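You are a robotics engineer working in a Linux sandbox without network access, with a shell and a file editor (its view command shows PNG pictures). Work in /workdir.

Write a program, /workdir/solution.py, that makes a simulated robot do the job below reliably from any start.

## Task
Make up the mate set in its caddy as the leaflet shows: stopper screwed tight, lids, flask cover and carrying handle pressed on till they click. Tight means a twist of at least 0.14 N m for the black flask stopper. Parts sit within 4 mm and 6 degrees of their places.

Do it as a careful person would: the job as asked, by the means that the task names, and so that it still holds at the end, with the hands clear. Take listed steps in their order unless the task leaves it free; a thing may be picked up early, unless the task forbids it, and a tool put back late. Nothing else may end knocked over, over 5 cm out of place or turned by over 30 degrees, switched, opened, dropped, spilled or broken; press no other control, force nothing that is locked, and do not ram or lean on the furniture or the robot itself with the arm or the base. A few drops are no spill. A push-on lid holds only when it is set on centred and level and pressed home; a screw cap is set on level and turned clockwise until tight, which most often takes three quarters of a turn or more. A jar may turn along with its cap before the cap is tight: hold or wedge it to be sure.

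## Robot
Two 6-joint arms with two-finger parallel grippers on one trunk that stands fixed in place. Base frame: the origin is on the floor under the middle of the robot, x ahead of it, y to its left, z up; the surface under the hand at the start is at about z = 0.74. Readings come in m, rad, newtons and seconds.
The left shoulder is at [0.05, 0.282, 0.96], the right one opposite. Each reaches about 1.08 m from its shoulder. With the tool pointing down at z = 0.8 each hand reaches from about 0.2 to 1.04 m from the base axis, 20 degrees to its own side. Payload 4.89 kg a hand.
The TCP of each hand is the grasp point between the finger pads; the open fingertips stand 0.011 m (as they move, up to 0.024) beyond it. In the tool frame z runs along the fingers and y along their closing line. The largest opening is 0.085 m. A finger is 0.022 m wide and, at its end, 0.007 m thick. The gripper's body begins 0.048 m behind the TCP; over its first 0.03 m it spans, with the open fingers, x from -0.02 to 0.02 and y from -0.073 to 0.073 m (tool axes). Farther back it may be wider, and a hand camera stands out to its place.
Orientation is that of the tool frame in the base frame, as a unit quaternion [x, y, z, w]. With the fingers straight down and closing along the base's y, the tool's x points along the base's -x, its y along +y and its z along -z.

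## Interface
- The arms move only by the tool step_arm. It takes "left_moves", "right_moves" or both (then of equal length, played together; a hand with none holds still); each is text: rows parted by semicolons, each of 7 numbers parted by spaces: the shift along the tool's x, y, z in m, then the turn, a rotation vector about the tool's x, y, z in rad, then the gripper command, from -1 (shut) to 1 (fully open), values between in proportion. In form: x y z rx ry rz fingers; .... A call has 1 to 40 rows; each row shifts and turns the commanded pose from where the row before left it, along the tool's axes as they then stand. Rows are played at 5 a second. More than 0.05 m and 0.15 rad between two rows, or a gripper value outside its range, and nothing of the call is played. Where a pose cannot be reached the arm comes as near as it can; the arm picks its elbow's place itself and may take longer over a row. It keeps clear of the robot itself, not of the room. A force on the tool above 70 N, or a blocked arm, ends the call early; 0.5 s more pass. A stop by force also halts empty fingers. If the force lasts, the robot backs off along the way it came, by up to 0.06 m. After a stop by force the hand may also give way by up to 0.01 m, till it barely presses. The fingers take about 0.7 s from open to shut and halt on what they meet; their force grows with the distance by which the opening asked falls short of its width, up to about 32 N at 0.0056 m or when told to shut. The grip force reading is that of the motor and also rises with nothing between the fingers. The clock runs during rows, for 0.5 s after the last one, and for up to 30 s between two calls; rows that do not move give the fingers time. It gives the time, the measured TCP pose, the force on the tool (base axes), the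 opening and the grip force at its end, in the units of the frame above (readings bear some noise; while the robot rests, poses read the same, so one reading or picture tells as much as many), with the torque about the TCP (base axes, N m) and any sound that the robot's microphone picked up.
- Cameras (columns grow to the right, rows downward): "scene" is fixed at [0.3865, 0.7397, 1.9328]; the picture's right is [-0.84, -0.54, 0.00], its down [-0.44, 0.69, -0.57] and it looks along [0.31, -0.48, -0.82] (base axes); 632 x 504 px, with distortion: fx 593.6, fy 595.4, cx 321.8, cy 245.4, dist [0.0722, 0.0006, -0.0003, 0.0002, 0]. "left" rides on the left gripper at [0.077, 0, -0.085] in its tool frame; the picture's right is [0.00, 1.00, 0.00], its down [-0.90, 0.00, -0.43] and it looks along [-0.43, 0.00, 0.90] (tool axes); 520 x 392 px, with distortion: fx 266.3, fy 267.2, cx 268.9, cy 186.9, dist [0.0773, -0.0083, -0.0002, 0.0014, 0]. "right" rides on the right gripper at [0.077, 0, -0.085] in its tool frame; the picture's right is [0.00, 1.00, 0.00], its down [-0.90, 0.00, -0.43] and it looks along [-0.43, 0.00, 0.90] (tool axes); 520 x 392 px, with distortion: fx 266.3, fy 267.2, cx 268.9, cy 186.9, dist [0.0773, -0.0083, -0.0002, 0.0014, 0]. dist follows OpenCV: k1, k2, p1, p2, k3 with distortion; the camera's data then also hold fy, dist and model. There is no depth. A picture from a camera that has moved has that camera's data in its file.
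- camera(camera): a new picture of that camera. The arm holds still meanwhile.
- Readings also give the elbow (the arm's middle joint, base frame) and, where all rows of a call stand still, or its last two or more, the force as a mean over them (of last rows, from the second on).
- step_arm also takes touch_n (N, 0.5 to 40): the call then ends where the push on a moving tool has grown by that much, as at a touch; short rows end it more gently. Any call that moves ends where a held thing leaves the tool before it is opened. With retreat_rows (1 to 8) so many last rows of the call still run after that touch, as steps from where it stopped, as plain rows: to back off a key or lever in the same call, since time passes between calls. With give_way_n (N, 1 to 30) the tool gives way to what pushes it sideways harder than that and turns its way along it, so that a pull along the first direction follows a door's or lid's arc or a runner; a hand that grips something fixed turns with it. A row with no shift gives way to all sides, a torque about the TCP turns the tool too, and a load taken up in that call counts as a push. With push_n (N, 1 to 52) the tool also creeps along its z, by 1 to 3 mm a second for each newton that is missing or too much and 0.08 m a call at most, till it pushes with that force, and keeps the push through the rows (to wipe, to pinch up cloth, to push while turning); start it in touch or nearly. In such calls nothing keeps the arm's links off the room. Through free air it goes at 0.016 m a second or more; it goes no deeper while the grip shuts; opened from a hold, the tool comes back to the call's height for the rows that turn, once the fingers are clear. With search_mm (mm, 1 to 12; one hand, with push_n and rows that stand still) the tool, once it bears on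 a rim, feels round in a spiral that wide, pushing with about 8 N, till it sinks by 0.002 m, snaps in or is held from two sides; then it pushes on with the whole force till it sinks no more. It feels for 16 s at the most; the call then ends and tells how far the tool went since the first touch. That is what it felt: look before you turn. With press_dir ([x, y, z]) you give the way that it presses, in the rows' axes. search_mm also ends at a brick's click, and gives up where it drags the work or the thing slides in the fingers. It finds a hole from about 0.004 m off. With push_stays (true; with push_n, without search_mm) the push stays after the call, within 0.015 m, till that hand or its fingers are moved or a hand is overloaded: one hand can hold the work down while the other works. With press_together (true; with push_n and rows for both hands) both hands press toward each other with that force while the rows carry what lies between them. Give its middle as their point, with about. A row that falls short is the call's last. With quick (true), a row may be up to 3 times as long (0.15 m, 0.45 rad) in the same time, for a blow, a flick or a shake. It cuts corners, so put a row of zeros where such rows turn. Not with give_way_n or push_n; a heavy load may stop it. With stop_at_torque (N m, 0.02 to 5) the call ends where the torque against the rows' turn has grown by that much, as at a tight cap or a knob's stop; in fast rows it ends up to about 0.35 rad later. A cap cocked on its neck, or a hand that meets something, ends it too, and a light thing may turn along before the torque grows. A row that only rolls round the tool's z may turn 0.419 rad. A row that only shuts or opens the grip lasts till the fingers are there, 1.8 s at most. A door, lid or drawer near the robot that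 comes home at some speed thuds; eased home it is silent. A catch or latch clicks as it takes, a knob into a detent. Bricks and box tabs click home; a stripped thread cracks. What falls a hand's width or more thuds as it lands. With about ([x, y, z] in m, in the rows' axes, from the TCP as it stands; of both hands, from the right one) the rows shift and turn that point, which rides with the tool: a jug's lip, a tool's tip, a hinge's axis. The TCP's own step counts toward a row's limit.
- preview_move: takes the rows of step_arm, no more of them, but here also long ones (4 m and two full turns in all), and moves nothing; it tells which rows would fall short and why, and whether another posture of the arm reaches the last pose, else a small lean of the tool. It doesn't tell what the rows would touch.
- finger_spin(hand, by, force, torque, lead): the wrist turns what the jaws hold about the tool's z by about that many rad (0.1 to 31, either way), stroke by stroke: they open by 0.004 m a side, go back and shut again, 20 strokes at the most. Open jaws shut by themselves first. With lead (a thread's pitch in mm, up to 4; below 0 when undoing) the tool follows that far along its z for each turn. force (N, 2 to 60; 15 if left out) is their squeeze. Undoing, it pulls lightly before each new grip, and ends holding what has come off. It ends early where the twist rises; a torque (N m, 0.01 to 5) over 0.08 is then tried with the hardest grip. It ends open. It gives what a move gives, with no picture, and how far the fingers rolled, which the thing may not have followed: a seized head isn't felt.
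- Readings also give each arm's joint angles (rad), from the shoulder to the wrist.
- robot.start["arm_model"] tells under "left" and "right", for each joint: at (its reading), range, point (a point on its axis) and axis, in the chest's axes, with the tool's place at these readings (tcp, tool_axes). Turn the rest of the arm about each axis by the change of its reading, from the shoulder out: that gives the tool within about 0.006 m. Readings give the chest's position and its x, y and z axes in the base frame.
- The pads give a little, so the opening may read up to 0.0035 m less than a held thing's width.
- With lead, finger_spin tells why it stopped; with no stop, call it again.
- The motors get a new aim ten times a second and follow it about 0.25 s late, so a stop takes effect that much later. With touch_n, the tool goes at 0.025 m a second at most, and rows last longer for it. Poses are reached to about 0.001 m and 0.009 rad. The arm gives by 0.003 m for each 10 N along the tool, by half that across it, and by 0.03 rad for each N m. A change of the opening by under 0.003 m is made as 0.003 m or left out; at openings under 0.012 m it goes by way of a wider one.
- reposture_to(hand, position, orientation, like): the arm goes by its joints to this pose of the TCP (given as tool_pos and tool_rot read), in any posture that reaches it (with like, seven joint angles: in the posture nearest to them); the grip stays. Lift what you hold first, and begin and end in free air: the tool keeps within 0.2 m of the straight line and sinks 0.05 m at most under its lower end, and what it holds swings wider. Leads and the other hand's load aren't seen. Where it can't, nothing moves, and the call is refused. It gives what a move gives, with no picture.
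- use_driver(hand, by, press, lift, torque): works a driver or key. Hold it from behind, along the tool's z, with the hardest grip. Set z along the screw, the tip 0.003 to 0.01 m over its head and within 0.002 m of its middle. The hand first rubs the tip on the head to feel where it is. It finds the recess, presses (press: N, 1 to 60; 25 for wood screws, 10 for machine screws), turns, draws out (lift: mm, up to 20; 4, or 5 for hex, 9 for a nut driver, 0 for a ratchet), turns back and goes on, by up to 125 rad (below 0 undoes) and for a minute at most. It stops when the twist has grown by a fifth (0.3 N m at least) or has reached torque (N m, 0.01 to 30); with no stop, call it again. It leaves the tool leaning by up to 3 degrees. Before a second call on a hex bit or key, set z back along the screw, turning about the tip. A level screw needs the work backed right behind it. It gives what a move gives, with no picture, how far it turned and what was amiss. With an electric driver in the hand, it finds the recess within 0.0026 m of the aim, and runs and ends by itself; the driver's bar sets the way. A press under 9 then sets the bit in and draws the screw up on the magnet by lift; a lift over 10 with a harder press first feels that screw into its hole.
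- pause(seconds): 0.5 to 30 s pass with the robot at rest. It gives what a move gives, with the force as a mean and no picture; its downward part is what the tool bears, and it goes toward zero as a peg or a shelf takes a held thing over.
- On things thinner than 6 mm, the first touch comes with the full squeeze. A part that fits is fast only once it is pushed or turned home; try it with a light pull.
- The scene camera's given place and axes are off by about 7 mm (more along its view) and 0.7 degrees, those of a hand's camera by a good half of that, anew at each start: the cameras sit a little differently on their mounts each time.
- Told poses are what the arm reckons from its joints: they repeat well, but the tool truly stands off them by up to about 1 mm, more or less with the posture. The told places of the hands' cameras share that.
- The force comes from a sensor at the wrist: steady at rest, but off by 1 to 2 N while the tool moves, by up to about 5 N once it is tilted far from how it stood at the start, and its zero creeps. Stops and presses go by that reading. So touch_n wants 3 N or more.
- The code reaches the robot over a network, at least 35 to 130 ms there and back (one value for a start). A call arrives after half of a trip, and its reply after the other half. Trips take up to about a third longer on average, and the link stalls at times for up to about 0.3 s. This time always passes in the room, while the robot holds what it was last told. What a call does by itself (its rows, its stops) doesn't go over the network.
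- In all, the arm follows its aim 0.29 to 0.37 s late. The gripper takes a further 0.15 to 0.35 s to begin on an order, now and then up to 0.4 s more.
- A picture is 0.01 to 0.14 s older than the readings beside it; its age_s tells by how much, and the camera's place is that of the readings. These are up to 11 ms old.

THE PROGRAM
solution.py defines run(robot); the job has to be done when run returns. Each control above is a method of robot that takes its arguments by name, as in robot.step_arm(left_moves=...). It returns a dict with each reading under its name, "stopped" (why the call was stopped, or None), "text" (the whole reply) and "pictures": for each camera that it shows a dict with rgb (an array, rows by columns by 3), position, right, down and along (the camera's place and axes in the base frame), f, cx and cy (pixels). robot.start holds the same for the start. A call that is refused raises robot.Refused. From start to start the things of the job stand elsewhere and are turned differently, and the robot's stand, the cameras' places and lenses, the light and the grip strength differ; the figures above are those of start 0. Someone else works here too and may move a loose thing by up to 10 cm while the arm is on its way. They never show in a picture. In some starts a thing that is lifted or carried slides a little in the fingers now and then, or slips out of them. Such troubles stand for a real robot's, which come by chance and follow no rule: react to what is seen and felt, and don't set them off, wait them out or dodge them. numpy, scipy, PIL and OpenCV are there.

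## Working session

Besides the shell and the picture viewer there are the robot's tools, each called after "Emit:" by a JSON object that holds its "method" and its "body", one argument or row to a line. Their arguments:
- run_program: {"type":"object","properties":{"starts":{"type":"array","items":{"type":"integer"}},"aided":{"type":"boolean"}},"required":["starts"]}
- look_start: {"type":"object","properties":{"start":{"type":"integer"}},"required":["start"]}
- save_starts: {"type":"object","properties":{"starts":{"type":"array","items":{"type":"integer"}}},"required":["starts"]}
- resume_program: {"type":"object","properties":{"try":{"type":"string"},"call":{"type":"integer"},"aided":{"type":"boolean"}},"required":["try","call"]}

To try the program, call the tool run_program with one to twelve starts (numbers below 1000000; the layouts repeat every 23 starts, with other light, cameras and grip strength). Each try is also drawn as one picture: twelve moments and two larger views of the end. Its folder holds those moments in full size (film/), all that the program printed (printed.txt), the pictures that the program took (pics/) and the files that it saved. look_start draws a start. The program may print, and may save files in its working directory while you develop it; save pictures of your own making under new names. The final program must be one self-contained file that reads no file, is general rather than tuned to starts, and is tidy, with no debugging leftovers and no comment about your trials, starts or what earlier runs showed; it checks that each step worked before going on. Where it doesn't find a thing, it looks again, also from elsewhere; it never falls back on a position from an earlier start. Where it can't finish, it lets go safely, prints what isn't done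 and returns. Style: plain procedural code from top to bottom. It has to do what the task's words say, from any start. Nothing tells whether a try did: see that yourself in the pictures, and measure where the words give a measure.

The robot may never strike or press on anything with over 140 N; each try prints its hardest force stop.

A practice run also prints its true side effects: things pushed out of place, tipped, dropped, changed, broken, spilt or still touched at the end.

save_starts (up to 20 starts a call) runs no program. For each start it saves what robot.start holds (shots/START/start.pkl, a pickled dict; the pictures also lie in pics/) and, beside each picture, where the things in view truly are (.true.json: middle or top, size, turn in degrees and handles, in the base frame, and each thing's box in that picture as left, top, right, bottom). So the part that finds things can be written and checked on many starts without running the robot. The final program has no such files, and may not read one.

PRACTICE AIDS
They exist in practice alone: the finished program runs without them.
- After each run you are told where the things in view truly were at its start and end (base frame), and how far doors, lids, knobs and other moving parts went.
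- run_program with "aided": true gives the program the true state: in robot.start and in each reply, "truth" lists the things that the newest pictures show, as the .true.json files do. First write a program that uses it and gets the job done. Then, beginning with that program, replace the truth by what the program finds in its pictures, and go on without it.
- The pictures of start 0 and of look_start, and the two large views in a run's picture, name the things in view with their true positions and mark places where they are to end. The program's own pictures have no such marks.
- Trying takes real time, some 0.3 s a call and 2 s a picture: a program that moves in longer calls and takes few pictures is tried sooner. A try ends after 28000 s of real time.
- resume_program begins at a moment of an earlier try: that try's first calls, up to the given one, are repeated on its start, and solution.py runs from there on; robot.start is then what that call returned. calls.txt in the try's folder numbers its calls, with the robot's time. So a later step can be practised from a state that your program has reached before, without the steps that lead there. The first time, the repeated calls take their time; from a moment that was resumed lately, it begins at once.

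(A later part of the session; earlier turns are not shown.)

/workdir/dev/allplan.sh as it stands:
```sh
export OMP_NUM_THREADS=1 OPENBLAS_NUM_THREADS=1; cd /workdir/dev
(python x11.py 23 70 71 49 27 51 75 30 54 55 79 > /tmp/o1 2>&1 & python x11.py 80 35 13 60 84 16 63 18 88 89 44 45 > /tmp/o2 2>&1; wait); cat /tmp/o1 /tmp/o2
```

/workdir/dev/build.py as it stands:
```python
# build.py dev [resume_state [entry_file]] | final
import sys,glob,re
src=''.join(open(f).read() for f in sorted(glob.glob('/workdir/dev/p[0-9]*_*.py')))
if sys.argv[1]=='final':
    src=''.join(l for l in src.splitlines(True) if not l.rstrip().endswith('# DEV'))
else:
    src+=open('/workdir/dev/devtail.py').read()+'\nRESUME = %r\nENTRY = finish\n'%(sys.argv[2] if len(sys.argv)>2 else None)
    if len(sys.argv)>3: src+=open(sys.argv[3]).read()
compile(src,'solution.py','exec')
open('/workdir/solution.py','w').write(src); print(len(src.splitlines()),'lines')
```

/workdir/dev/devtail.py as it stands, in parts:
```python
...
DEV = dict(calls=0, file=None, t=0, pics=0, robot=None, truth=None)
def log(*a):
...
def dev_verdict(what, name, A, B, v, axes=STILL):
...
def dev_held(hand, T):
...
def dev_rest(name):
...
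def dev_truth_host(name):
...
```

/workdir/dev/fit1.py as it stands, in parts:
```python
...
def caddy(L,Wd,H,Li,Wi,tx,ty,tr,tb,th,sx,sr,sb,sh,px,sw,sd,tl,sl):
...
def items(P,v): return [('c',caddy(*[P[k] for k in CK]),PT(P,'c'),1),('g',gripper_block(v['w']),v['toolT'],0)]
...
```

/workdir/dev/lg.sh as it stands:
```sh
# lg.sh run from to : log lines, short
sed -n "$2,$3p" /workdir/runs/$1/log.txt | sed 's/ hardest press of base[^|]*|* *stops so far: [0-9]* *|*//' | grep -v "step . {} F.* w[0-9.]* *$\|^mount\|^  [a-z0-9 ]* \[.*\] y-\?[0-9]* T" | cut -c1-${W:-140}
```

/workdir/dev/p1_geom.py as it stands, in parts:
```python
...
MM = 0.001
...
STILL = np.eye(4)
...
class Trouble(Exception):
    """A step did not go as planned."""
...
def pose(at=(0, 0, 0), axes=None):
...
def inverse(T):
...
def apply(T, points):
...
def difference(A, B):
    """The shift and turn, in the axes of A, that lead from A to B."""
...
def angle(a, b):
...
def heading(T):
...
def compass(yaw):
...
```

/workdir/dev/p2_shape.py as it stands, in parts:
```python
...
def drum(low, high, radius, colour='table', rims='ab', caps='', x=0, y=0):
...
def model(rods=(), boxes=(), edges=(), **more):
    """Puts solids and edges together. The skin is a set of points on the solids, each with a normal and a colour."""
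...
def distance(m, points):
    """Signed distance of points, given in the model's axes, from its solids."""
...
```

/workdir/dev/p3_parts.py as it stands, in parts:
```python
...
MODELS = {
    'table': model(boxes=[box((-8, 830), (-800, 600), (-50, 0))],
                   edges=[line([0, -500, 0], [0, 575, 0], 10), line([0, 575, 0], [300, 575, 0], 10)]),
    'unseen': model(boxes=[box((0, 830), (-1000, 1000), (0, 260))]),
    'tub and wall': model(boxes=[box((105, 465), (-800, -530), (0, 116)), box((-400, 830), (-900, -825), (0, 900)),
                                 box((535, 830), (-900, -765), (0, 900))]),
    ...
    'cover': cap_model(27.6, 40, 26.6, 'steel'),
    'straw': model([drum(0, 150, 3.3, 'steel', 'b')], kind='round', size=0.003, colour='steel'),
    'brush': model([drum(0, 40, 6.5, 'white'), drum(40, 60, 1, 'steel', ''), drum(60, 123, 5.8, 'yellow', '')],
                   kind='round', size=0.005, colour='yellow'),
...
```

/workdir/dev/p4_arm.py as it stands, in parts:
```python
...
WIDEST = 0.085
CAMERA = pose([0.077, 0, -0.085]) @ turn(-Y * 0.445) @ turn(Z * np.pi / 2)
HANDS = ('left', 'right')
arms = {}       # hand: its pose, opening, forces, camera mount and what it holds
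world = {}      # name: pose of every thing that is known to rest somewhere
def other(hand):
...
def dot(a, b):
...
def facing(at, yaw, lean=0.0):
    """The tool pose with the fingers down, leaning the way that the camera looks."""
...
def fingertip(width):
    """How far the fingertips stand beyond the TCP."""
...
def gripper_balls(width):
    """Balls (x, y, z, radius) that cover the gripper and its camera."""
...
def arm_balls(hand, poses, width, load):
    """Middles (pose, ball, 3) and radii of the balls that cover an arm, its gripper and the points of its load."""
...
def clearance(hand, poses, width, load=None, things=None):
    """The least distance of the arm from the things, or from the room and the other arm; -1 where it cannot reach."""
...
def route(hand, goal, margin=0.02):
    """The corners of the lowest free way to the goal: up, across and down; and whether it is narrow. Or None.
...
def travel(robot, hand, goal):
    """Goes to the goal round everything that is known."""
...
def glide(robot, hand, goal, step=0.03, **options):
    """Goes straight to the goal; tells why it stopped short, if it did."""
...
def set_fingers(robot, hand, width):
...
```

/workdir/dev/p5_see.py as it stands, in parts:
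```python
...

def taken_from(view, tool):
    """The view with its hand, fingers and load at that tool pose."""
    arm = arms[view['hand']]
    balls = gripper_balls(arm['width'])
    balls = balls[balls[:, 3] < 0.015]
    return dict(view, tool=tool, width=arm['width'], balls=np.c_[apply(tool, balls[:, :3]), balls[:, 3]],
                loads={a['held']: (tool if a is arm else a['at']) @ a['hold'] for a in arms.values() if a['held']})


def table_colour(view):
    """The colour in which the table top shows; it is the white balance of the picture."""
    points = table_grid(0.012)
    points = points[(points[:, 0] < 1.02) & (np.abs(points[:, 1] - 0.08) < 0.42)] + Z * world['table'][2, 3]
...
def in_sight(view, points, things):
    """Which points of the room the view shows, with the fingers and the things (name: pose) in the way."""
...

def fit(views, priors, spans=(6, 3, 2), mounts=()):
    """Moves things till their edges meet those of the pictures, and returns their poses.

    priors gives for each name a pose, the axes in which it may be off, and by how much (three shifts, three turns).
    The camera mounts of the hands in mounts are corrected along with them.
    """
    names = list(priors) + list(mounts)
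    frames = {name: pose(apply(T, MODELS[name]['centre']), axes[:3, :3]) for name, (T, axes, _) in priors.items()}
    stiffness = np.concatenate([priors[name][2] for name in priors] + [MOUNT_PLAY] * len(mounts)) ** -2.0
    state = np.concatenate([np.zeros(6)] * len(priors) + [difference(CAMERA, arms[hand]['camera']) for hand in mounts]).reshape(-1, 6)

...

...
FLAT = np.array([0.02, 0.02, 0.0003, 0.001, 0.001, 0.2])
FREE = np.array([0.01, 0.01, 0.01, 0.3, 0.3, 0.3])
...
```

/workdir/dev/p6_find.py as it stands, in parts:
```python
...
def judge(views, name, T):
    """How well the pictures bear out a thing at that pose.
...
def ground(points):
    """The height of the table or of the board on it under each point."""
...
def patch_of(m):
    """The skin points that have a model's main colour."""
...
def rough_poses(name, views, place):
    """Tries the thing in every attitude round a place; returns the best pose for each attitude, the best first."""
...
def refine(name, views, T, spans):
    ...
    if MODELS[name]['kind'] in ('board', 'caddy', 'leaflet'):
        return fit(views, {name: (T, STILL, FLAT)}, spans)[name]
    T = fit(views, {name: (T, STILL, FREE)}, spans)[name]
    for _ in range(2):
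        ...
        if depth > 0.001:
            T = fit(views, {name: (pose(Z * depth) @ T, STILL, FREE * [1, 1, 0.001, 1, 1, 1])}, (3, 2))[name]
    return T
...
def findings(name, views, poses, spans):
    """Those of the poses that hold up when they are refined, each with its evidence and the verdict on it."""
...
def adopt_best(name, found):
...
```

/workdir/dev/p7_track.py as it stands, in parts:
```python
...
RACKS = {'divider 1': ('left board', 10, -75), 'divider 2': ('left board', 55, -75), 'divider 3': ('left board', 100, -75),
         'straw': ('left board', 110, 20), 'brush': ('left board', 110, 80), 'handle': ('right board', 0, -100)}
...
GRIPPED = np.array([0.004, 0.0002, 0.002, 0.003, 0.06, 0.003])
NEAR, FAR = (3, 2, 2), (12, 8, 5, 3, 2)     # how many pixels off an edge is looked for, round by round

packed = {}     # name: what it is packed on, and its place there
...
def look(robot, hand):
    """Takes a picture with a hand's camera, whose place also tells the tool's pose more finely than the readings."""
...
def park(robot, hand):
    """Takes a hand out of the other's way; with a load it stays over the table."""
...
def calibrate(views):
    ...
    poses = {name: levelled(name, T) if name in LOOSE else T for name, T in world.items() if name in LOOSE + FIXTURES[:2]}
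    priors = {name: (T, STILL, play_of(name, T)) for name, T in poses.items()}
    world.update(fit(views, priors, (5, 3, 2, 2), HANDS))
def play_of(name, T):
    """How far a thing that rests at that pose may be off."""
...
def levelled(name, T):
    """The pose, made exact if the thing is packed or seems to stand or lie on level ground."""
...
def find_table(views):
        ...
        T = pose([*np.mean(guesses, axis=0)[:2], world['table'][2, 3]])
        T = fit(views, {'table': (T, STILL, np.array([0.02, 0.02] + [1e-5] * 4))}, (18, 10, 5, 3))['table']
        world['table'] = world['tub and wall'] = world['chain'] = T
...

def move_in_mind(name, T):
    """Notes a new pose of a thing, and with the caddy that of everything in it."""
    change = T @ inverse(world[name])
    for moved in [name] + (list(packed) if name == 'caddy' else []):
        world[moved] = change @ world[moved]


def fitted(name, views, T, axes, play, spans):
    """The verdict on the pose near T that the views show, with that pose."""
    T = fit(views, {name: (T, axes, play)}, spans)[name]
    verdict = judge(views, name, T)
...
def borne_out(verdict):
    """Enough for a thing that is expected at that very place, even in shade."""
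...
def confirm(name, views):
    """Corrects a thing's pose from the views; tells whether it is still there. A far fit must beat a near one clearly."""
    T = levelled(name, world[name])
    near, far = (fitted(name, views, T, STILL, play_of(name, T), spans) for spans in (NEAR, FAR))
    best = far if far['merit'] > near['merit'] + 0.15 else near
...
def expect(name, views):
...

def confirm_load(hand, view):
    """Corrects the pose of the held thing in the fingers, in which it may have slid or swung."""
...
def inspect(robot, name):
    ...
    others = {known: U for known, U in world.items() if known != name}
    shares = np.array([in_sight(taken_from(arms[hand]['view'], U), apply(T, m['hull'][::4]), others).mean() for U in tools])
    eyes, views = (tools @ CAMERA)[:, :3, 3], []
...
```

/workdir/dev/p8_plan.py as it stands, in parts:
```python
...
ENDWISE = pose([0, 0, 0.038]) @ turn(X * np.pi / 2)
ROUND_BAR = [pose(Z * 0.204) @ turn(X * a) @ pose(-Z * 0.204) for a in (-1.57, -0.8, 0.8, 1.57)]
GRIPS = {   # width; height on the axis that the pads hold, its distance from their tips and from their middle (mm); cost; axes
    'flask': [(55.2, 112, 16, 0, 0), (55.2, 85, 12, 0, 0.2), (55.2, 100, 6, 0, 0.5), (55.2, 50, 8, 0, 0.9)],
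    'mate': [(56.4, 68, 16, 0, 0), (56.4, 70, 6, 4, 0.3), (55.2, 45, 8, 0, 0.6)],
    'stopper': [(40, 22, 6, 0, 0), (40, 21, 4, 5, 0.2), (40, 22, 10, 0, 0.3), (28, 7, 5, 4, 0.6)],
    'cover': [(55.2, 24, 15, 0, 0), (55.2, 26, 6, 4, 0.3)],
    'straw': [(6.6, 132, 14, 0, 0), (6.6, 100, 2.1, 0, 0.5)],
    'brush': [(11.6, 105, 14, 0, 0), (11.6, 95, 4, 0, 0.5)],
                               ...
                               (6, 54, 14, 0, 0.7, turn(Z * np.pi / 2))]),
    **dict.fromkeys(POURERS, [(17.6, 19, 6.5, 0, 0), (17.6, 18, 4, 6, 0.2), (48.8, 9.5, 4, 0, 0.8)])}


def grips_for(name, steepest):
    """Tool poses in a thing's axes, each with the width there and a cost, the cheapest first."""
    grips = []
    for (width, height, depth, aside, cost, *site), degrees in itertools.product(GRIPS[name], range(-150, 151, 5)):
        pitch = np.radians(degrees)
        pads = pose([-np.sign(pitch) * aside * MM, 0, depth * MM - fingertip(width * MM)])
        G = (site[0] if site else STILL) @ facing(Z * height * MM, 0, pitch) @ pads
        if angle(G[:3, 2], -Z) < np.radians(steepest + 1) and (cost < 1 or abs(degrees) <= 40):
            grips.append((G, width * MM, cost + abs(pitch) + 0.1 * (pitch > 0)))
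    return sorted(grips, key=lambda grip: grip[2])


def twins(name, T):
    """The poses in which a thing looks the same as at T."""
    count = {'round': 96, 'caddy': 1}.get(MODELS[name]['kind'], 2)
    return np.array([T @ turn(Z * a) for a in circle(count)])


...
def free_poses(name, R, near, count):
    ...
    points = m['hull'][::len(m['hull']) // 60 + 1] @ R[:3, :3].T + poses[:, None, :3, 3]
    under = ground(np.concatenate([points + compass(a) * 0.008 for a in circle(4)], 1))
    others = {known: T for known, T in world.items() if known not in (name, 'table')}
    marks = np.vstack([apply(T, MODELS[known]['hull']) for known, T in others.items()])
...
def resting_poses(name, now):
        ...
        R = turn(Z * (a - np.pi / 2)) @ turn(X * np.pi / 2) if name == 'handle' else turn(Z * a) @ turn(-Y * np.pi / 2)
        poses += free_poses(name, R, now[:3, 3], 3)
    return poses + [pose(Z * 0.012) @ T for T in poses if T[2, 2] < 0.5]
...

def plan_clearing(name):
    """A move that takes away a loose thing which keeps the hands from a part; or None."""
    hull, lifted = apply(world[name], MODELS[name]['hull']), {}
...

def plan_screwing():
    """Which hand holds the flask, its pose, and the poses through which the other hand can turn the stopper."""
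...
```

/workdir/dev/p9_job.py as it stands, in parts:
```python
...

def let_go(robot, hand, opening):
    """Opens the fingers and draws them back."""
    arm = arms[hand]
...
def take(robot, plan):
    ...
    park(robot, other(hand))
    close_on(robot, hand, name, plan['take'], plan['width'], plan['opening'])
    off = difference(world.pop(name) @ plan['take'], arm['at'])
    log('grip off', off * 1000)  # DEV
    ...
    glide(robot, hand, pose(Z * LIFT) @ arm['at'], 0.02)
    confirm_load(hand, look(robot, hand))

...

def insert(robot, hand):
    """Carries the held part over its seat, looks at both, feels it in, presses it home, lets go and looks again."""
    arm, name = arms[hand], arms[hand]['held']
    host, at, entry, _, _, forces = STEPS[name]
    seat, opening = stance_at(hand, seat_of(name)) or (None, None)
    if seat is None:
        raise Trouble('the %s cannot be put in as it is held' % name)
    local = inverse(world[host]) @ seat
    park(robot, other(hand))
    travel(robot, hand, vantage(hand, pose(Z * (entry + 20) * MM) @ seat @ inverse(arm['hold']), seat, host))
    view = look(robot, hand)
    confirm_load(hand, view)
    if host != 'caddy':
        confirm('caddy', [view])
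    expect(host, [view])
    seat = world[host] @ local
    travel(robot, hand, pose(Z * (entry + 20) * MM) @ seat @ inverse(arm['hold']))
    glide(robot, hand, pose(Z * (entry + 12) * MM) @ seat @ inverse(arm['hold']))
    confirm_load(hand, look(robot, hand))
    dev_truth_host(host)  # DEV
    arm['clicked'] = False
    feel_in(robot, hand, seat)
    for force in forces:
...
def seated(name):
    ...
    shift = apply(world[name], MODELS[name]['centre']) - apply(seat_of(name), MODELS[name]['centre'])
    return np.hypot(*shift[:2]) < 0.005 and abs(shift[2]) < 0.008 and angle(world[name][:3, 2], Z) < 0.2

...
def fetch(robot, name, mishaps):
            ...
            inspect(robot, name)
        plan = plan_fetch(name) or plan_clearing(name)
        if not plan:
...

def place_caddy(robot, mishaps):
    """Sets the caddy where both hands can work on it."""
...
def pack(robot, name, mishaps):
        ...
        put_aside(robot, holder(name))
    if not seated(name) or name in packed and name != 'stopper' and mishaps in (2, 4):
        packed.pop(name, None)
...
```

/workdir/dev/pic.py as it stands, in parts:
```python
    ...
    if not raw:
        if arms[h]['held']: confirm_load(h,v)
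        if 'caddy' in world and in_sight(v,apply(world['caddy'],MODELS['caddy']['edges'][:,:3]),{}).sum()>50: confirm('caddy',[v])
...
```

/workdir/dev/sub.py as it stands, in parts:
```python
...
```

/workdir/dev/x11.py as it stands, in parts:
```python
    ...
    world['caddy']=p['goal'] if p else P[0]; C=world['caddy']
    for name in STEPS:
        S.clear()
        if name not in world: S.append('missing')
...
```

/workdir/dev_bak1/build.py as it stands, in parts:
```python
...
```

```bash
cd /workdir/dev; export OMP_NUM_THREADS=1 OPENBLAS_NUM_THREADS=1; cat > /tmp/e.py <<'E'
exec(open('/workdir/dev/sub.py').read())
# models
sub('p3_parts.py',"""model([drum(0, 150, 3.3, 'steel', 'b')], kind='round', size=0.003, colour='steel'),""",
"""model([drum(0, 3, 4, 'steel', 'a'), drum(3, 29, 6.4, 'steel', ''), drum(29, 150, 3.3, 'steel', 'b'),
                    drum(98, 106, 4.6, 'steel', '')], kind='round', size=0.003, colour='steel'),""")
sub('p3_parts.py',"""[drum(0, 40, 6.5, 'white'), drum(40, 60, 1, 'steel', ''), drum(60, 123, 5.8, 'yellow', '')]""",
"""[drum(0, 40, 6.7, 'white'), drum(40, 66, 1.4, 'steel', ''), drum(66, 124.5, 5.9, 'yellow')]""")
# fit with a pivot
sub('p5_see.py',"def fit(views, priors, spans=(6, 3, 2), mounts=()):","def fit(views, priors, spans, mounts=(), pivot=None):")
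sub('p5_see.py',"""    priors gives for each name a pose, the axes in which it may be off, and by how much (three shifts, three turns).
    The camera mounts of the hands in mounts are corrected along with them.
""","""    priors gives for each name a pose and by how much it may be off: three shifts and three turns, about its middle
    or in the axes of the pivot. The camera mounts of the hands in mounts are corrected along with them.
""")
sub('p5_see.py',"frames = {name: pose(apply(T, MODELS[name]['centre']), axes[:3, :3]) for name, (T, axes, _) in priors.items()}",
 "frames = {name: pose(apply(T, MODELS[name]['centre'])) if pivot is None else pivot for name, (T, _) in priors.items()}")
sub('p5_see.py',"priors[name][2] for name","priors[name][1] for name")
sub('p6_find.py',"(T, STILL, FLAT)","(T, FLAT)"); sub('p6_find.py',"(T, STILL, FREE)","(T, FREE)"); sub('p6_find.py',"@ T, STILL, FREE *","@ T, FREE *")
sub('p7_track.py',"(T, STILL, play_of(name, T)) for","(T, play_of(name, T)) for")
sub('p7_track.py',"(T, STILL, np.array([0.02","(T, np.array([0.02")
sub('p7_track.py',"def fitted(name, views, T, axes, play, spans):","def fitted(name, views, T, play, spans, pivot=None):")
sub('p7_track.py',"fit(views, {name: (T, axes, play)}, spans)[name]","fit(views, {name: (T, play)}, spans, pivot=pivot)[name]")
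sub('p7_track.py',"fitted(name, views, T, STILL, play_of(name, T), spans)","fitted(name, views, T, play_of(name, T), spans)")
sub('p7_track.py',"NEAR, FAR =","WATCHED = np.array([0.003, 0.002, 0.003, 0.03, 0.03, 0.02])\nNEAR, FAR =")
redef('p7_track.py','confirm_load','''
def confirm_load(hand, views):
    """Corrects the pose of the held thing in the fingers, in which it may have slid or swung."""
    arm, tool = arms[hand], arms[hand]['at']
    name, play = arm['held'], GRIPPED if views[0]['hand'] == hand else WATCHED
    trials = [fitted(name, views, tool @ pose(Z * slide * MM) @ arm['hold'], play, spans, tool)
              for slide, spans in ((0, NEAR), (0, FAR), (3, NEAR), (6, NEAR), (9, NEAR), (12, FAR))]
    changes = [difference(tool, trial['pose'] @ inverse(arm['hold'])) for trial in trials]
    best = trials[np.argmax([trial['merit'] - np.abs(change) @ [50, 0, 5, 0, 1, 0] for trial, change in zip(trials, changes)])]
    dev_verdict('load', name, tool @ arm['hold'], best['pose'], best, tool)  # DEV
    dev_held(hand, best['pose'])  # DEV
    if not borne_out(best):
        raise Trouble('the %s does not sit in the fingers as it was taken' % name)
    arm['hold'] = inverse(tool) @ best['pose']
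    for view in views:
        view['loads'][name] = best['pose']
''')
redef('p7_track.py','inspect','''
def look_round(robot, hand, name, T):
    """Pictures of a thing at that pose from up to three sides."""
    m, views = MODELS[name], []
    middle, others = apply(T, m['centre']), {known: U for known, U in world.items() if known != name}
    tools = np.array([facing(middle, yaw, lean) @ pose(-Z * (back + m['reach']))
                      for yaw in circle(12) for lean in (0, 0.35, 0.7) for back in (0.09, 0.2)])
    set_fingers(robot, hand, WIDEST)
    tools = tools[clearance(hand, tools, WIDEST) > 0.025]
    shares = np.array([in_sight(taken_from(arms[hand]['view'], U), apply(T, m['hull'][::4]), others).mean() for U in tools])
    rays = (tools @ CAMERA)[:, :3, 3] - middle
    merits = shares ** 3 * rays[:, 2] / dot(rays, rays) ** 1.5
    rays /= np.linalg.norm(rays, axis=1, keepdims=True)
    while len(views) < 3 and merits.any():
        k = merits.argmax()
        if route(hand, tools[k]):
            travel(robot, hand, tools[k])
            views.append(look(robot, hand))
            merits *= np.minimum(np.linalg.norm(rays - rays[k], axis=1), 0.8)
        merits[k] = 0
    if not views:
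        raise Trouble('there is no way to look at the %s' % name)
    return views


def inspect(robot, name):
    """Looks closely at a thing, to tell how it stands or lies."""
    m, T = MODELS[name], world[name]
    hand = min(HANDS, key=lambda hand: np.linalg.norm(arms[hand]['base'] - apply(T, m['centre'])))
    park(robot, other(hand))
    views = look_round(robot, hand, name, T)
    poses = [T] + rough_poses(name, views, apply(T, patch_of(m).mean(0)))[:6]
    if not adopt_best(name, findings(name, views, poses, (9, 6, 3, 2, 2))):
        del world[name]
        raise Trouble('the %s is not where it should be' % name)
    world[name] = levelled(name, world[name])
    dev_verdict('inspect', name, T, world[name], judge(views, name, world[name]))  # DEV
    dev_rest(name)  # DEV
''')
redef('p5_see.py','taken_from','''
def taken_from(view, tool):
    """The view with its hand and load at that tool pose, and with balls for its fingers and for the other arm."""
    arm, partner = arms[view['hand']], other(view['hand'])
    own = gripper_balls(arm['width'])
    own = own[own[:, 3] < 0.015]
    middles, radii = arm_balls(partner, arms[partner]['at'][None], arms[partner]['width'], None)
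    ahead = apply(inverse(tool @ CAMERA), middles[0])
    theirs = np.c_[middles[0], radii * 0.9][(ahead[:, 2] > 0.08) & (ahead[:, 2] > 0.6 * np.abs(ahead[:, :2]).max(1))]
    return dict(view, tool=tool, width=arm['width'], balls=np.vstack([np.c_[apply(tool, own[:, :3]), own[:, 3]], theirs]),
                loads={a['held']: (tool if a is arm else a['at']) @ a['hold'] for a in arms.values() if a['held']})
''')
s=open('p9_job.py').read().replace("confirm_load(hand, look(robot, hand))","confirm_load(hand, [look(robot, hand)])"); open('p9_job.py','w').write(s)
sub('p9_job.py','''def insert(robot, hand):
    """Carries the held part over its seat, looks at both, feels it in, presses it home, lets go and looks again."""
    arm, name = arms[hand], arms[hand]['held']
    host, at, entry, _, _, forces = STEPS[name]
    seat, opening = stance_at(hand, seat_of(name)) or (None, None)
    if seat is None:
        raise Trouble('the %s cannot be put in as it is held' % name)
    local = inverse(world[host]) @ seat
    park(robot, other(hand))
    travel(robot, hand, vantage(hand, pose(Z * (entry + 20) * MM) @ seat @ inverse(arm['hold']), seat, host))
    view = look(robot, hand)
    confirm_load(hand, view)
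    if host != 'caddy':
        confirm('caddy', [view])
    expect(host, [view])
    seat = world[host] @ local
    travel(robot, hand, pose(Z * (entry + 20) * MM) @ seat @ inverse(arm['hold']))
    glide(robot, hand, pose(Z * (entry + 12) * MM) @ seat @ inverse(arm['hold']))
    confirm_load(hand, [look(robot, hand)])
    dev_truth_host(host)  # DEV
    arm['clicked'] = False
''','''def line_up(robot, hand, seat):
    """Carries the held part over its seat, looks at both, and returns the seat as it truly stands.

    A hand that lies level cannot see the foot of its load; then the other hand looks.
    """
    arm, name = arms[hand], arms[hand]['held']
    host, entry = STEPS[name][0], STEPS[name][2] * MM
    local, hover = inverse(world[host]) @ seat, pose(Z * (entry + 0.02)) @ seat @ inverse(arm['hold'])
    level = angle(hover[:3, 2], -Z) > 1.2
    park(robot, other(hand))
    travel(robot, hand, hover if level else vantage(hand, hover, seat, host))
    views = look_round(robot, other(hand), name, arm['at'] @ arm['hold']) if level else [look(robot, hand)]
    confirm_load(hand, views)
    if host != 'caddy':
        confirm('caddy', views)
    expect(host, views)
    seat = world[host] @ local
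    park(robot, other(hand))
    travel(robot, hand, pose(Z * (entry + 0.02)) @ seat @ inverse(arm['hold']))
    if not level:
        glide(robot, hand, pose(Z * (entry + 0.012)) @ seat @ inverse(arm['hold']))
        confirm_load(hand, [look(robot, hand)])
    dev_truth_host(host)  # DEV
    return seat


def insert(robot, hand):
    """Feels the held part in, presses it home, lets go and looks again. A lid sets what is under it in its cell's middle."""
    arm, name = arms[hand], arms[hand]['held']
    host, at, _, _, _, forces = STEPS[name]
    seat, opening = stance_at(hand, seat_of(name)) or (None, None)
    if seat is None:
        raise Trouble('the %s cannot be put in as it is held' % name)
    seat = line_up(robot, hand, seat)
    arm['clicked'] = False
''')
sub('p9_job.py','''    let_go(robot, hand, opening)
    world[name], packed[name] = seat,''','''    if home and name in CLICKING and host != 'caddy':
        shift = pose((seat_of(host) - arm['at'] @ arm['hold'])[:3, 3] * [1, 1, 0])
        log('true up', shift[:2, 3] * 1000)  # DEV
        glide(robot, hand, pose(Z * 0.001) @ shift @ arm['at'], 0.002)
        move_in_mind(host, pose((seat_of(host) - world[host])[:3, 3]) @ world[host])
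        seat = seat_of(name)
    let_go(robot, hand, opening)
    world[name], packed[name] = seat,''')
redef('p7_track.py','move_in_mind','''
def move_in_mind(name, T):
    """Notes a new pose of a thing, and with it that of everything that is packed on it."""
    change, world[name] = T @ inverse(world[name]), T
    for part in [part for part in packed if packed[part][0] == name]:
        move_in_mind(part, change @ world[part])
''')
sub('p9_job.py',"return np.hypot(*shift[:2]) < 0.005 and","return np.hypot(*shift[:2]) < (0.009 if name in ('straw', 'brush') else 0.005) and")
# grips
sub('p8_plan.py',"(40, 22, 10, 0, 0.3), (28, 7, 5, 4, 0.6)]","(40, 22, 10, 0, 0.3), (40, 17, 4, -4, 0.6)]")
sub('p8_plan.py',"'straw': [(6.6, 132, 14, 0, 0), (6.6, 100, 2.1, 0, 0.5)]","'straw': [(6.6, 132, 14, 0, 0), (6.6, 78, 3, 0, 0.5)]")
sub('pic.py',"confirm_load(h,v)","confirm_load(h,[v])")
E
python /tmp/e.py; cat > x35.py <<'E'
exec(open('/workdir/dev/lab.py').read())
for name in GRIPS:
    bad=collections.defaultdict(list)
    for G,w,c in grips_for(name,150):
        b=gripper_balls(w); g=(distance(MODELS[name],apply(G,b[:,:3]))-b[:,3]).min()
        if g<-0.0012: bad[round(w*1000),round(c-angle(G[:3,2],-Z)-0.05,0)].append('%.0f:%.0f'%(np.degrees(angle(G[:3,2],-Z)),g*1000))
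    print(name,{k:' '.join(sorted(set(v),key=lambda s:int(s.split(':')[0]))[::3]) for k,v in bad.items()})
E
python x35.py | cut -c1-250
```

```text
flask {(55, np.float64(0.0)): '0:-6 15:-7 30:-4 125:-10 140:-3 145:-8 150:-10', (55, np.float64(1.0)): '0:-17 15:-20 30:-7 150:-5'}
mate {(56, np.float64(-0.0)): '140:-3 150:-2', (55, np.float64(1.0)): '150:-2'}
stopper {}
cover {}
straw {(7, np.float64(0.0)): '5:-2 130:-3 145:-22', (7, np.float64(1.0)): '5:-2'}
brush {}
handle {(20, np.float64(0.0)): '45:-12 50:-18 60:-24 65:-15 70:-24 75:-17 75:-29 80:-25 90:-47 100:-41 105:-44 115:-46 120:-39 130:-27 135:-21 135:-15 140:-19 145:-5 150:-8'}
caddy {(9, np.float64(0.0)): '40:-5 55:-2 60:-7 70:-21 85:-43 95:-47 100:-48 110:-38 120:-22 130:-16 135:-16 145:-20'}
green tin {(55, np.float64(1.0)): '0:-6 15:-6 30:-1', (55, np.float64(-0.0)): '140:-2 150:-6'}
red tin {(55, np.float64(1.0)): '0:-6 15:-6 30:-1', (55, np.float64(-0.0)): '140:-2 150:-6'}
green lid {}
red lid {}
divider 1 {(6, np.float64(1.0)): '50:-2 65:-3 80:-3 95:-3 110:-3 125:-3 140:-3'}
divider 2 {(6, np.float64(1.0)): '50:-2 65:-3 80:-3 95:-3 110:-3 125:-3 140:-3'}
divider 3 {(6, np.float64(1.0)): '50:-2 65:-3 80:-3 95:-3 110:-3 125:-3 140:-3'}
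pourer 1 {(18, np.float64(-0.0)): '35:-2 50:-2 65:-3 80:-3 95:-6 105:-4 110:-6 120:-7 125:-8 135:-8 140:-8'}
pourer 2 {(18, np.float64(-0.0)): '35:-2 50:-2 65:-3 80:-3 95:-6 105:-4 110:-6 120:-7 125:-8 135:-8 140:-8'}
```

```bash
cd /workdir/dev; export OMP_NUM_THREADS=1 OPENBLAS_NUM_THREADS=1; cat > /tmp/e.py <<'E'
exec(open('/workdir/dev/sub.py').read())
redef('p8_plan.py','grips_for','''
def grips_for(name, steepest):
    """Tool poses in a thing's axes, each with the width there and a cost, the cheapest first.

    A kind of grip that has gone wrong twice costs more.
    """
    grips = []
    for (width, height, depth, aside, cost, *site), degrees in itertools.product(GRIPS[name], range(-150, 151, 5)):
        pitch, balls = np.radians(degrees), gripper_balls(width * MM)
        pads = pose([-np.sign(pitch) * aside * MM, 0, depth * MM - fingertip(width * MM)])
        G = (site[0] if site else STILL) @ facing(Z * height * MM, 0, pitch) @ pads
        if angle(G[:3, 2], -Z) < np.radians(steepest + 1) and (cost < 1 or abs(degrees) <= 40):
            if (distance(MODELS[name], apply(G, balls[:, :3])) - balls[:, 3]).min() > -0.0012:
                alike = sum(known == name and np.abs(difference(G, H)) @ [70, 70, 70, 2, 2, 2] < 1 for known, H in failed_grips)
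                grips.append((G, width * MM, cost + abs(pitch) + 0.1 * (pitch > 0) + max(alike - 1, 0)))
    return sorted(grips, key=lambda grip: grip[2])
''')
sub('p8_plan.py',"""(48.8, 9.5, 4, 0, 0.8)])}
""","""(48.8, 9.5, 4, 0, 0.8)])}

failed_grips = []
""")
sub('p9_job.py',"""    close_on(robot, hand, name, plan['take'], plan['width'], plan['opening'])
""","""    failed_grips.append((name, plan['grip']))
    close_on(robot, hand, name, plan['take'], plan['width'], plan['opening'])
""")
sub('p9_job.py',"""    confirm_load(hand, [look(robot, hand)])


def stance_at""","""    confirm_load(hand, [look(robot, hand)])
    failed_grips.pop()


def stance_at""")
sub('p8_plan.py',"""    under = ground(np.concatenate([points + compass(a) * 0.008 for a in circle(4)], 1))
""","""    body = points if name != 'handle' else patch_of(m)[::9] @ R[:3, :3].T + poses[:, None, :3, 3]
    under = ground(np.concatenate([body + compass(a) * (0.008 + 0.022 * (name == 'handle')) for a in circle(4)], 1))
""")
E
python /tmp/e.py; cat x26.py; V=1 python x11.py 23 71 51 75 79 35 | cut -c1-300 | grep -v "^plan \(div\|straw\|brush\|cover\|.* lid\|mate\)"
```

```text
# why is there no grip?  x26.py n:name
exec(open('/workdir/dev/lab.py').read())
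for arg in sys.argv[1:]:
    n,name=arg.split(':'); name=name.replace('-',' '); restore(pickle.load(open(f'/tmp/s{n}.pkl','rb')))
    for h in HANDS: arms[h]['at']=facing([0.5,0.5*arms[h]['side'],1.1],0)
    world['caddy']=caddy_places(world['caddy'])[0]
    for k in STEPS:
        if k==name: break
        world[k]=seat_of(k)
    T=world[name]; hull=apply(T,MODELS[name]['hull'])
    gaps={k:round(distance(MODELS[k],apply(inverse(U),hull)).min()*1000) for k,U in world.items() if k!=name}
    print(arg,apply(T,MODELS[name]['centre'])*1000,'axis',T[:3,2]*100,{k:g for k,g in gaps.items() if g<60})
    res=[]
    for G,w,cost in grips_for(name,150):
        for h in HANDS:
            tools=np.array([T@turn(Z*a) for a in circle(72)])@G; tools=tools[reaches(h,tools)&reaches(h,tools@pose(-Z*0.04))]
            if not len(tools): continue
            others={k:U for k,U in world.items() if k!=name}
            c=np.minimum(clearance(h,tools,w,None,others),clearance(h,tools,min(w+0.007,0.085),None,others)); k=c.argmax(); t=tools[k]
            if c[k]<-0.05: continue
            who=min(others,key=lambda o:clearance(h,t[None],min(w+0.007,0.085),None,{o:others[o]})[0])
            res.append((c[k],'%s pitch%.0f w%.0f h%.0f lean%.0f room%.1f %s lift%d back%d plan%.1f'%(h,np.degrees(angle(G[:3,2],-Z)),w*1000,G[2,3]*1000,np.degrees(angle(t[:3,2],-Z)),c[k]*1000,who,reaches(h,pose(Z*LIFT)@t),reaches(h,t@pose(-Z*STANDOFF)),best_stance(h,name,T,G,w)[1]*1000)))
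    for _,s in sorted(res,reverse=True)[:7]: print('   ',s)
plan green tin right pitch 35 lean 24/35 roll 163/-63 open 79/79 room 12.0/1.0 to [746.4  -3.6 748. ]
plan red tin right pitch 10 lean 10/10 roll -140/-62 open 79/79 room 4.6/3.3 to [736.3  63.6 748. ]
plan flask left pitch 0 lean 0/0 roll -5/1 open 79/79 room 12.1/12.1 to [756.6 -70.9 748. ]
plan stopper left pitch 0 lean 8/0 roll 3/1 open 64/64 room 12.2/8.5 to [756.6 -70.9 882.5]
plan pourer 2 right pitch 10 lean 10/10 roll 123/7 open 42/42 room 4.8/4.8 to [736.3  63.6 817. ]
plan handle right pitch 0 lean 0/0 roll -6/-75 open 44/44 room 12.1/12.1 to [741.3  30.  758. ]
23 14s 8 [741.3  30. ] y99 green tin r35/w55/r1; screw l z848 az-21 n15; pourer 1 NOPLAN
plan handle left pitch 48 lean 48/46 roll -131/50 open 44/27 room 12.0/1.7 to [1008.5   29.6  761.9]
plan green tin right pitch 115 lean 26/25 roll 3/-148 open 79/79 room 6.8/8.8 to [ 774.1 -299.5  778.5]
plan green tin right pitch 35 lean 55/35 roll -142/-66 open 79/79 room 3.2/1.0 to [711. 104. 748.]
plan red tin right pitch 0 lean 0/0 roll -6/-65 open 79/79 room 12.1/5.0 to [711.  36. 748.]
plan flask left pitch 60 lean 39/60 roll -136/27 open 79/79 room 2.6/12.0 to [711. 172. 748.]
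plan stopper left pitch 0 lean 0/0 roll -19/-5 open 64/64 room 9.8/8.5 to [711.  172.  882.5]
plan pourer 1 right pitch 0 lean 0/0 roll -1/-30 open 42/42 room 5.6/5.6 to [711. 104. 817.]
plan pourer 2 right pitch 0 lean 0/0 roll -7/-5 open 42/42 room 5.6/5.6 to [711.  36. 817.]
plan handle left pitch 90 lean 0/90 roll 59/-90 open 44/44 room 3.9/12.0 to [711.  70. 758.]
71 28s 8 [711.  70.] y-90 green tin l[handle]48/w20/r2>T90 r115/w55/r7>T90 r35/w55/r1; flask l60/w55/r3; screw l z841 az-45 n15; handle l90/w20/r4
plan green tin left pitch 30 lean 30/30 roll 165/-53 open 79/79 room 12.0/1.2 to [681.4  86.  748. ]
plan red tin right pitch 5 lean 5/5 roll 147/-51 open 79/79 room 12.0/4.1 to [681.4 154.  748. ]
plan flask left pitch 0 lean 0/0 roll 4/4 open 79/79 room 12.1/12.1 to [681.4  18.  748. ]
plan stopper left pitch 0 lean 0/0 roll -6/4 open 64/64 room 12.2/8.5 to [681.4  18.  882.5]
plan handle left pitch 51 lean 51/49 roll -131/55 open 44/27 room 12.0/3.5 to [ 963.5 -105.4  766.5]
plan pourer 1 right pitch 20 lean 20/20 roll 154/-54 open 42/42 room 4.0/4.0 to [681.4  86.  817. ]
plan pourer 2 left pitch 0 lean 15/0 roll 6/-7 open 42/42 room 5.6/5.6 to [681.4 154.  817. ]
plan handle right pitch 90 lean 0/90 roll -28/90 open 44/44 room 3.9/12.0 to [681.4 120.  758. ]
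51 15s 8 [681.4 120. ] y90 green tin l30/w55/r1; screw r z841 az45 n15; pourer 1 l[handle]51/w20/r4>T90 r20/w18/r4; handle r90/w20/r4
plan green tin right pitch 35 lean 24/35 roll 142/-42 open 79/79 room 8.0/9.1 to [731.7 -72.5 748. ]
plan red tin right pitch 15 lean 15/15 roll 157/-40 open 79/79 room 12.0/2.6 to [751.8  -7.5 748. ]
plan flask left pitch 0 lean 0/0 roll 3/-4 open 79/79 room 12.1/12.1 to [ 711.6 -137.4  748. ]
plan stopper left pitch 120 lean 60/30 roll -121/0 open 64/64 room 3.9/7.8 to [789.5 325.  770.6]
plan stopper left pitch 55 lean 35/55 roll -3/145 open 64/64 room 9.4/9.7 to [835.  295.  750.7]
plan stopper left pitch 0 lean 0/0 roll 3/-4 open 64/64 room 12.2/8.5 to [ 711.6 -137.4  882.5]
plan pourer 1 right pitch 0 lean 0/0 roll 6/-22 open 42/42 room 5.6/5.6 to [731.7 -72.5 817. ]
plan pourer 2 right pitch 0 lean 0/0 roll 126/-3 open 42/42 room 5.6/5.6 to [751.8  -7.5 817. ]
plan handle right pitch 0 lean 0/0 roll -14/-54 open 44/44 room 12.1/12.1 to [741.7 -40.  758. ]
75 12s 8 [741.7 -40. ] y73 green tin r35/w55/r8; stopper l120/w40/r4>T90 l55/w40/r9>T0 l0/w40/r8; screw r z841 az43 n15
plan green tin right pitch 0 lean 0/0 roll -1/-52 open 79/79 room 12.1/5.0 to [751.   -7.5 748. ]
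plan red tin right pitch 65 lean 33/65 roll 119/161 open 79/79 room 3.5/6.7 to [ 850. -155.  740.]
plan red tin right pitch 0 lean 0/0 roll 2/-56 open 79/79 room 12.1/5.0 to [730.9 -72.5 748. ]
plan flask left pitch 25 lean 65/25 roll -149/51 open 79/79 room 8.6/12.0 to [771.1  57.4 748. ]
plan stopper left pitch 90 lean 81/8 roll 9/-2 open 64/64 room 9.7/12.1 to [864.5 280.  771.1]
plan stopper left pitch 50 lean 40/50 roll -1/143 open 64/64 room 6.4/9.7 to [850.  295.  751.2]
plan stopper left pitch 0 lean 0/0 roll 3/0 open 64/64 room 12.2/8.5 to [771.1  57.4 882.5]
plan pourer 1 right pitch 40 lean 25/40 roll -150/-64 open 42/42 room 2.4/2.9 to [ 835. -155.  740.]
plan pourer 1 right pitch 0 lean 0/0 roll 2/-22 open 42/42 room 5.6/5.6 to [751.   -7.5 817. ]
plan pourer 2 right pitch 0 lean 0/0 roll 42/4 open 42/42 room 5.6/5.6 to [730.9 -72.5 817. ]
plan handle right pitch 0 lean 0/0 roll -12/-54 open 44/44 room 12.1/12.1 to [741. -40. 758.]
79 23s 8 [741. -40.] y-107 red tin r65/w55/r3>T0 r0/w55/r5; flask l25/w55/r9; stopper l90/w40/r10>T90 l50/w40/r6>T0 l0/w40/r9; screw l z841 az-62 n15; pourer 1 r40/w18/r2>T0 r0/w18/r6
plan green tin right pitch 5 lean 5/5 roll 142/-71 open 79/79 room 12.0/4.1 to [716.4  46.4 748. ]
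plan red tin right pitch 10 lean 10/10 roll -141/-61 open 69/79 room 3.0/3.3 to [706.2 113.6 748. ]
plan flask left pitch 0 lean 0/0 roll 0/-1 open 79/79 room 12.1/12.1 to [726.5 -20.9 748. ]
plan stopper left pitch 100 lean 67/18 roll 45/-167 open 64/64 room 1.7/6.6 to [849.5 205.  759.9]
plan stopper left pitch 75 lean 24/75 roll 5/156 open 64/64 room 3.6/3.0 to [790.  340.  751.7]
plan stopper left pitch 0 lean 0/0 roll -1/-1 open 64/64 room 12.2/8.5 to [726.5 -20.9 882.5]
plan pourer 1 left pitch 0 lean 1/0 roll 90/-24 open 42/42 room 5.6/5.6 to [716.4  46.4 817. ]
plan pourer 2 right pitch 0 lean 0/0 roll 134/-4 open 42/42 room 5.6/5.6 to [706.2 113.6 817. ]
plan handle right pitch 0 lean 0/0 roll -3/-70 open 44/44 room 12.1/12.1 to [711.3  80.  758. ]
35 23s 8 [711.3  80. ] y99 stopper l100/w40/r2>T90 l75/w40/r3>T0 l0/w40/r8; screw l z848 az-21 n15
```

```bash
cd /workdir/dev; export OMP_NUM_THREADS=1 OPENBLAS_NUM_THREADS=1; cat >> x26.py <<'E'
    if 'handle' in world:
        R=resting_poses('handle',world['handle']); print('handle rests',len(R),[(tuple(apply(T,Z*0.204)[:2].round(2)),round(np.degrees(heading(T)))) for T in R[:len(R)//2]],'plan',bool(plan_aside('handle')))
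        for h in HANDS: print(h,[(round(np.degrees(angle(G[:3,2],-Z))),round(r[1]*1000)) for G,w,c in grips_for('handle',150) if c>=1 for r in [best_stance(h,'handle',world['handle'],G,w)] if r[1]>0.001][:14])
        H=world.pop('handle'); print('without',bool(plan_fetch(name))); world['handle']=H
E
python x26.py 23:pourer-1 | sed 's/np.float64//g' | cut -c1-400
```

```text
23:pourer-1 [1000.  -291.1  760.8] axis [38.9 -0.6 92.1] {'table': 1, 'right board': 1, 'handle': 53}
    right pitch65 w18 h32 lean52 room5.6 flask lift1 back1 plan-13.7
    right pitch65 w18 h32 lean52 room4.3 right board lift1 back1 plan-13.6
    right pitch75 w18 h29 lean58 room1.2 handle lift1 back1 plan-38.7
    right pitch30 w18 h35 lean10 room0.4 handle lift0 back1 plan-1000.0
    right pitch30 w18 h35 lean10 room0.4 handle lift0 back1 plan-1000.0
    right pitch60 w18 h33 lean37 room0.0 handle lift1 back1 plan-1000.0
    right pitch60 w49 h18 lean37 room-0.2 right board lift1 back1 plan-1000.0
handle rests 4 [(((0.83), (0.06)), -90), (((0.91), (0.52)), -180)] plan False
left []
right [(46, 12), (46, 12), (35, 12), (46, 12), (46, 12), (40, 4), (47, 12), (47, 12), (46, 12), (46, 12), (48, 12), (47, 12), (47, 12), (48, 12)]
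without True
```

```bash
cd /workdir/dev; export OMP_NUM_THREADS=1 OPENBLAS_NUM_THREADS=1; cat > /tmp/e.py <<'E'
exec(open('/workdir/dev/sub.py').read())
sub('p8_plan.py',"for a in (-1.57, -0.8, 0.8, 1.57)]","for a in (-1.57, -1.2, -0.8, 0.8, 1.2, 1.57)]")
sub('p8_plan.py',"poses += free_poses(name, R, now[:3, 3], 3)","poses += free_poses(name, R, now[:3, 3], 6 if name == 'handle' else 3)")
sub('p8_plan.py','''def plan_screwing():''','''def boxed_in():
    """The parts that the hands could no longer fetch once those before them stand in the caddy."""
    before, found = dict(world), []
    for name in STEPS:
        if name in world and STEPS[name][0] in world:
            found += [] if name in RACKS or plan_fetch(name) else [name]
            world[name] = seat_of(name)
    world.update(before)
    return found


def plan_screwing():''')
sub('p9_job.py','''def place_caddy(''','''def make_room(robot):
    """While the caddy is still empty, brings in what would be out of reach behind it later."""
    for name in boxed_in():
        plan = plan_aside(name) or plan_clearing(name)
        if plan:
            take(robot, plan)
            put_aside(robot, plan['hand'], [plan['goal']])


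def place_caddy(''')
sub('p9_job.py','''    if not seated(name) or name in packed and''','''    if not packed and not holder(name):
        make_room(robot)
    if not seated(name) or name in packed and''')
sub('x11.py',"    for name in STEPS:\n","    S.clear(); t1=time.time(); make_room(None); L.append('room %.0fs '%(time.time()-t1)+' '.join(S))\n    for name in STEPS:\n")
E
python /tmp/e.py; (python x11.py 23 71 > /tmp/o1 2>&1 & python x11.py 51 79 80 > /tmp/o2 2>&1; wait); cat /tmp/o1 /tmp/o2
```

```text
23 14s 8 [741.3  30. ] y99 room 6s r[pourer 1]65/w18/r1>T0; green tin r35/w55/r1; screw l z848 az-21 n15
71 33s 8 [711.  70.] y-90 room 21s r[handle]69/w20/r7>T90; green tin r115/w55/r7>T90 r35/w55/r1; flask l60/w55/r3; screw l z841 az-45 n15; handle l90/w20/r4
Traceback (most recent call last):
  File "/workdir/dev/x11.py", line 32, in <module>
    S.clear(); t1=time.time(); make_room(None); L.append('room %.0fs '%(time.time()-t1)+' '.join(S))
                               ~~~~~~~~~^^^^^^
  File "/workdir/dev/p9_job.py", line 325, in make_room
    plan = plan_aside(name) or plan_clearing(name)
                               ~~~~~~~~~~~~~^^^^^^
  File "/workdir/dev/p8_plan.py", line 180, in plan_clearing
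    if plan_fetch(name):
       ~~~~~~~~~~^^^^^^
  File "/workdir/dev/p8_plan.py", line 165, in plan_fetch
    goals = caddy_places(world[name]) if name == 'caddy' else [seat_of(name)]
                                                               ~~~~~~~^^^^^^
  File "/workdir/dev/p9_job.py", line 284, in seat_of
    return world[STEPS[name][0]] @ pose(np.array(STEPS[name][1]) * MM)
           ~~~~~^^^^^^^^^^^^^^^^
KeyError: 'green tin'
```

```bash
cd /workdir/dev; export OMP_NUM_THREADS=1 OPENBLAS_NUM_THREADS=1; cat > /tmp/e.py <<'E'
exec(open('/workdir/dev/sub.py').read())
sub('p8_plan.py','''def plan_clearing(name):
    """A move that takes away a loose thing which keeps the hands from a part; or None."""''','''def plan_clearing(name, planner):
    """A move that takes away a loose thing which keeps the planner from finding a move for a part; or None."""''')
sub('p8_plan.py',"        if plan_fetch(name):\n            world.update(lifted)","        if planner(name):\n            world.update(lifted)")
sub('p9_job.py',"plan_aside(name) or plan_clearing(name)","plan_aside(name) or plan_clearing(name, plan_aside)")
sub('p9_job.py',"plan_fetch(name) or plan_clearing(name)","plan_fetch(name) or plan_clearing(name, plan_fetch)")
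E
python /tmp/e.py; time bash allplan.sh | cut -c1-330
```

```text
23 14s 8 [741.3  30. ] y99 room 5s r[pourer 1]65/w18/r1>T0; green tin r35/w55/r1; screw l z848 az-21 n15
70 11s 8 [740.9 -40. ] y-107 room 3s ; red tin r35/w55/r1; screw l z848 az-17 n15
71 31s 8 [711.  70.] y-90 room 19s r[handle]69/w20/r7>T90; green tin r115/w55/r7>T90 r35/w55/r1; flask l60/w55/r3; screw l z841 az-45 n15; handle l90/w20/r4
49 14s 8 [741.1 -50. ] y73 room 3s ; screw r z841 az28 n15; pourer 2 r45/w18/r3>T0 r5/w18/r5
27 8s 8 [681.7 120. ] y90 room 1s ; screw r z841 az45 n15; pourer 2 r15/w18/r2
51 25s 8 [681.4 120. ] y90 room 16s l[handle]69/w20/r2>T90; green tin l30/w55/r1; screw r z841 az45 n15; pourer 1 r20/w18/r4; handle r90/w20/r4
75 21s 8 [741.7 -40. ] y73 room 6s ; green tin r35/w55/r8; stopper l120/w40/r4>T90 l55/w40/r9>T0 l0/w40/r8; screw r z841 az43 n15
30 12s 8 [770.7  60. ] y107 room 4s ; green tin l50/w55/r1; screw l z848 az-28 n15
54 11s 8 [741.3 -40. ] y-107 room 2s ; screw l z848 az-17 n15
55 14s 8 [739.5 -50. ] y73 room 4s ; screw r z841 az28 n15; pourer 1 r30/w18/r3>T0 r0/w18/r6
79 46s 8 [741. -40.] y-107 room 20s ; red tin r65/w55/r3>T0 r0/w55/r5; flask l25/w55/r9; stopper l90/w40/r10>T90 l50/w40/r6>T0 l0/w40/r9; screw l z841 az-62 n15; pourer 1 r40/w18/r2>T0 r0/w18/r6
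80 24s 8 [741.1  50. ] y-81 room 13s r[pourer 1]5/w18/r5>T0; green tin r135/w55/r2>T90 l30/w55/r1; screw l z841 az-36 n15; pourer 2 r65/w18/r2>T0 r0/w18/r6
35 29s 8 [711.3  80. ] y99 room 7s ; stopper l100/w40/r2>T90 l75/w40/r3>T0 l0/w40/r8; screw l z848 az-21 n15
13 11s 8 [680.6 120. ] y90 room 3s ; screw r z841 az45 n15
60 11s 8 [721.2  90. ] y-73 room 3s ; green tin l20/w55/r2; red tin r40/w55/r6; screw l z841 az-28 n15
84 11s 8 [710.9 -40. ] y73 room 3s ; green tin r35/w55/r1; screw r z841 az43 n15
16 12s 8 [721.4 -70. ] y73 room 3s ; divider 1 l0/w6/r12; divider 2 l0/w6/r12; red tin r35/w55/r1; screw r z841 az43 n15
63 11s 8 [740.3 -20. ] y-99 room 3s ; red tin r30/w55/r1; screw l z848 az-9 n15; pourer 1 r30/w18/r3>T0 r0/w18/r6
18 10s 8 [741.5  30. ] y90 room 2s ; divider 1 l0/w6/r12; red tin r30/w55/r6; screw r z848 az-0 n15; pourer 1 r20/w18/r4
88 14s 8 [732.1 -50. ] y-107 room 4s ; screw l z841 az-62 n15; pourer 1 r40/w18/r3>T0 r5/w18/r5; pourer 2 r50/w18/r3>T0 r5/w18/r5
89 20s 8 [730.2  80. ] y-73 room 7s ; red tin r55/w55/r4>T0 l0/w55/r5; flask l110/w55/r10>T90 l40/w55/r6; screw l z841 az-28 n15
44 13s 8 [741.6  50. ] y99 room 4s ; red tin r45/w55/r5; flask l25/w55/r7; screw l z848 az-21 n15
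45 16s 8 [680.7 120. ] y90 room 4s ; red tin r20/w55/r2; flask l20/w55/r10; stopper l50/w40/r6>T0 l0/w40/r8; screw r z841 az45 n15; pourer 1 l45/w18/r3>T0 l0/w18/r6; pourer 2 l20/w18/r4
real	3m26.693s
user	6m23.717s
sys	0m3.079s
```

```bash
cd /workdir/dev; python build.py dev
```

```text
2085 lines
```

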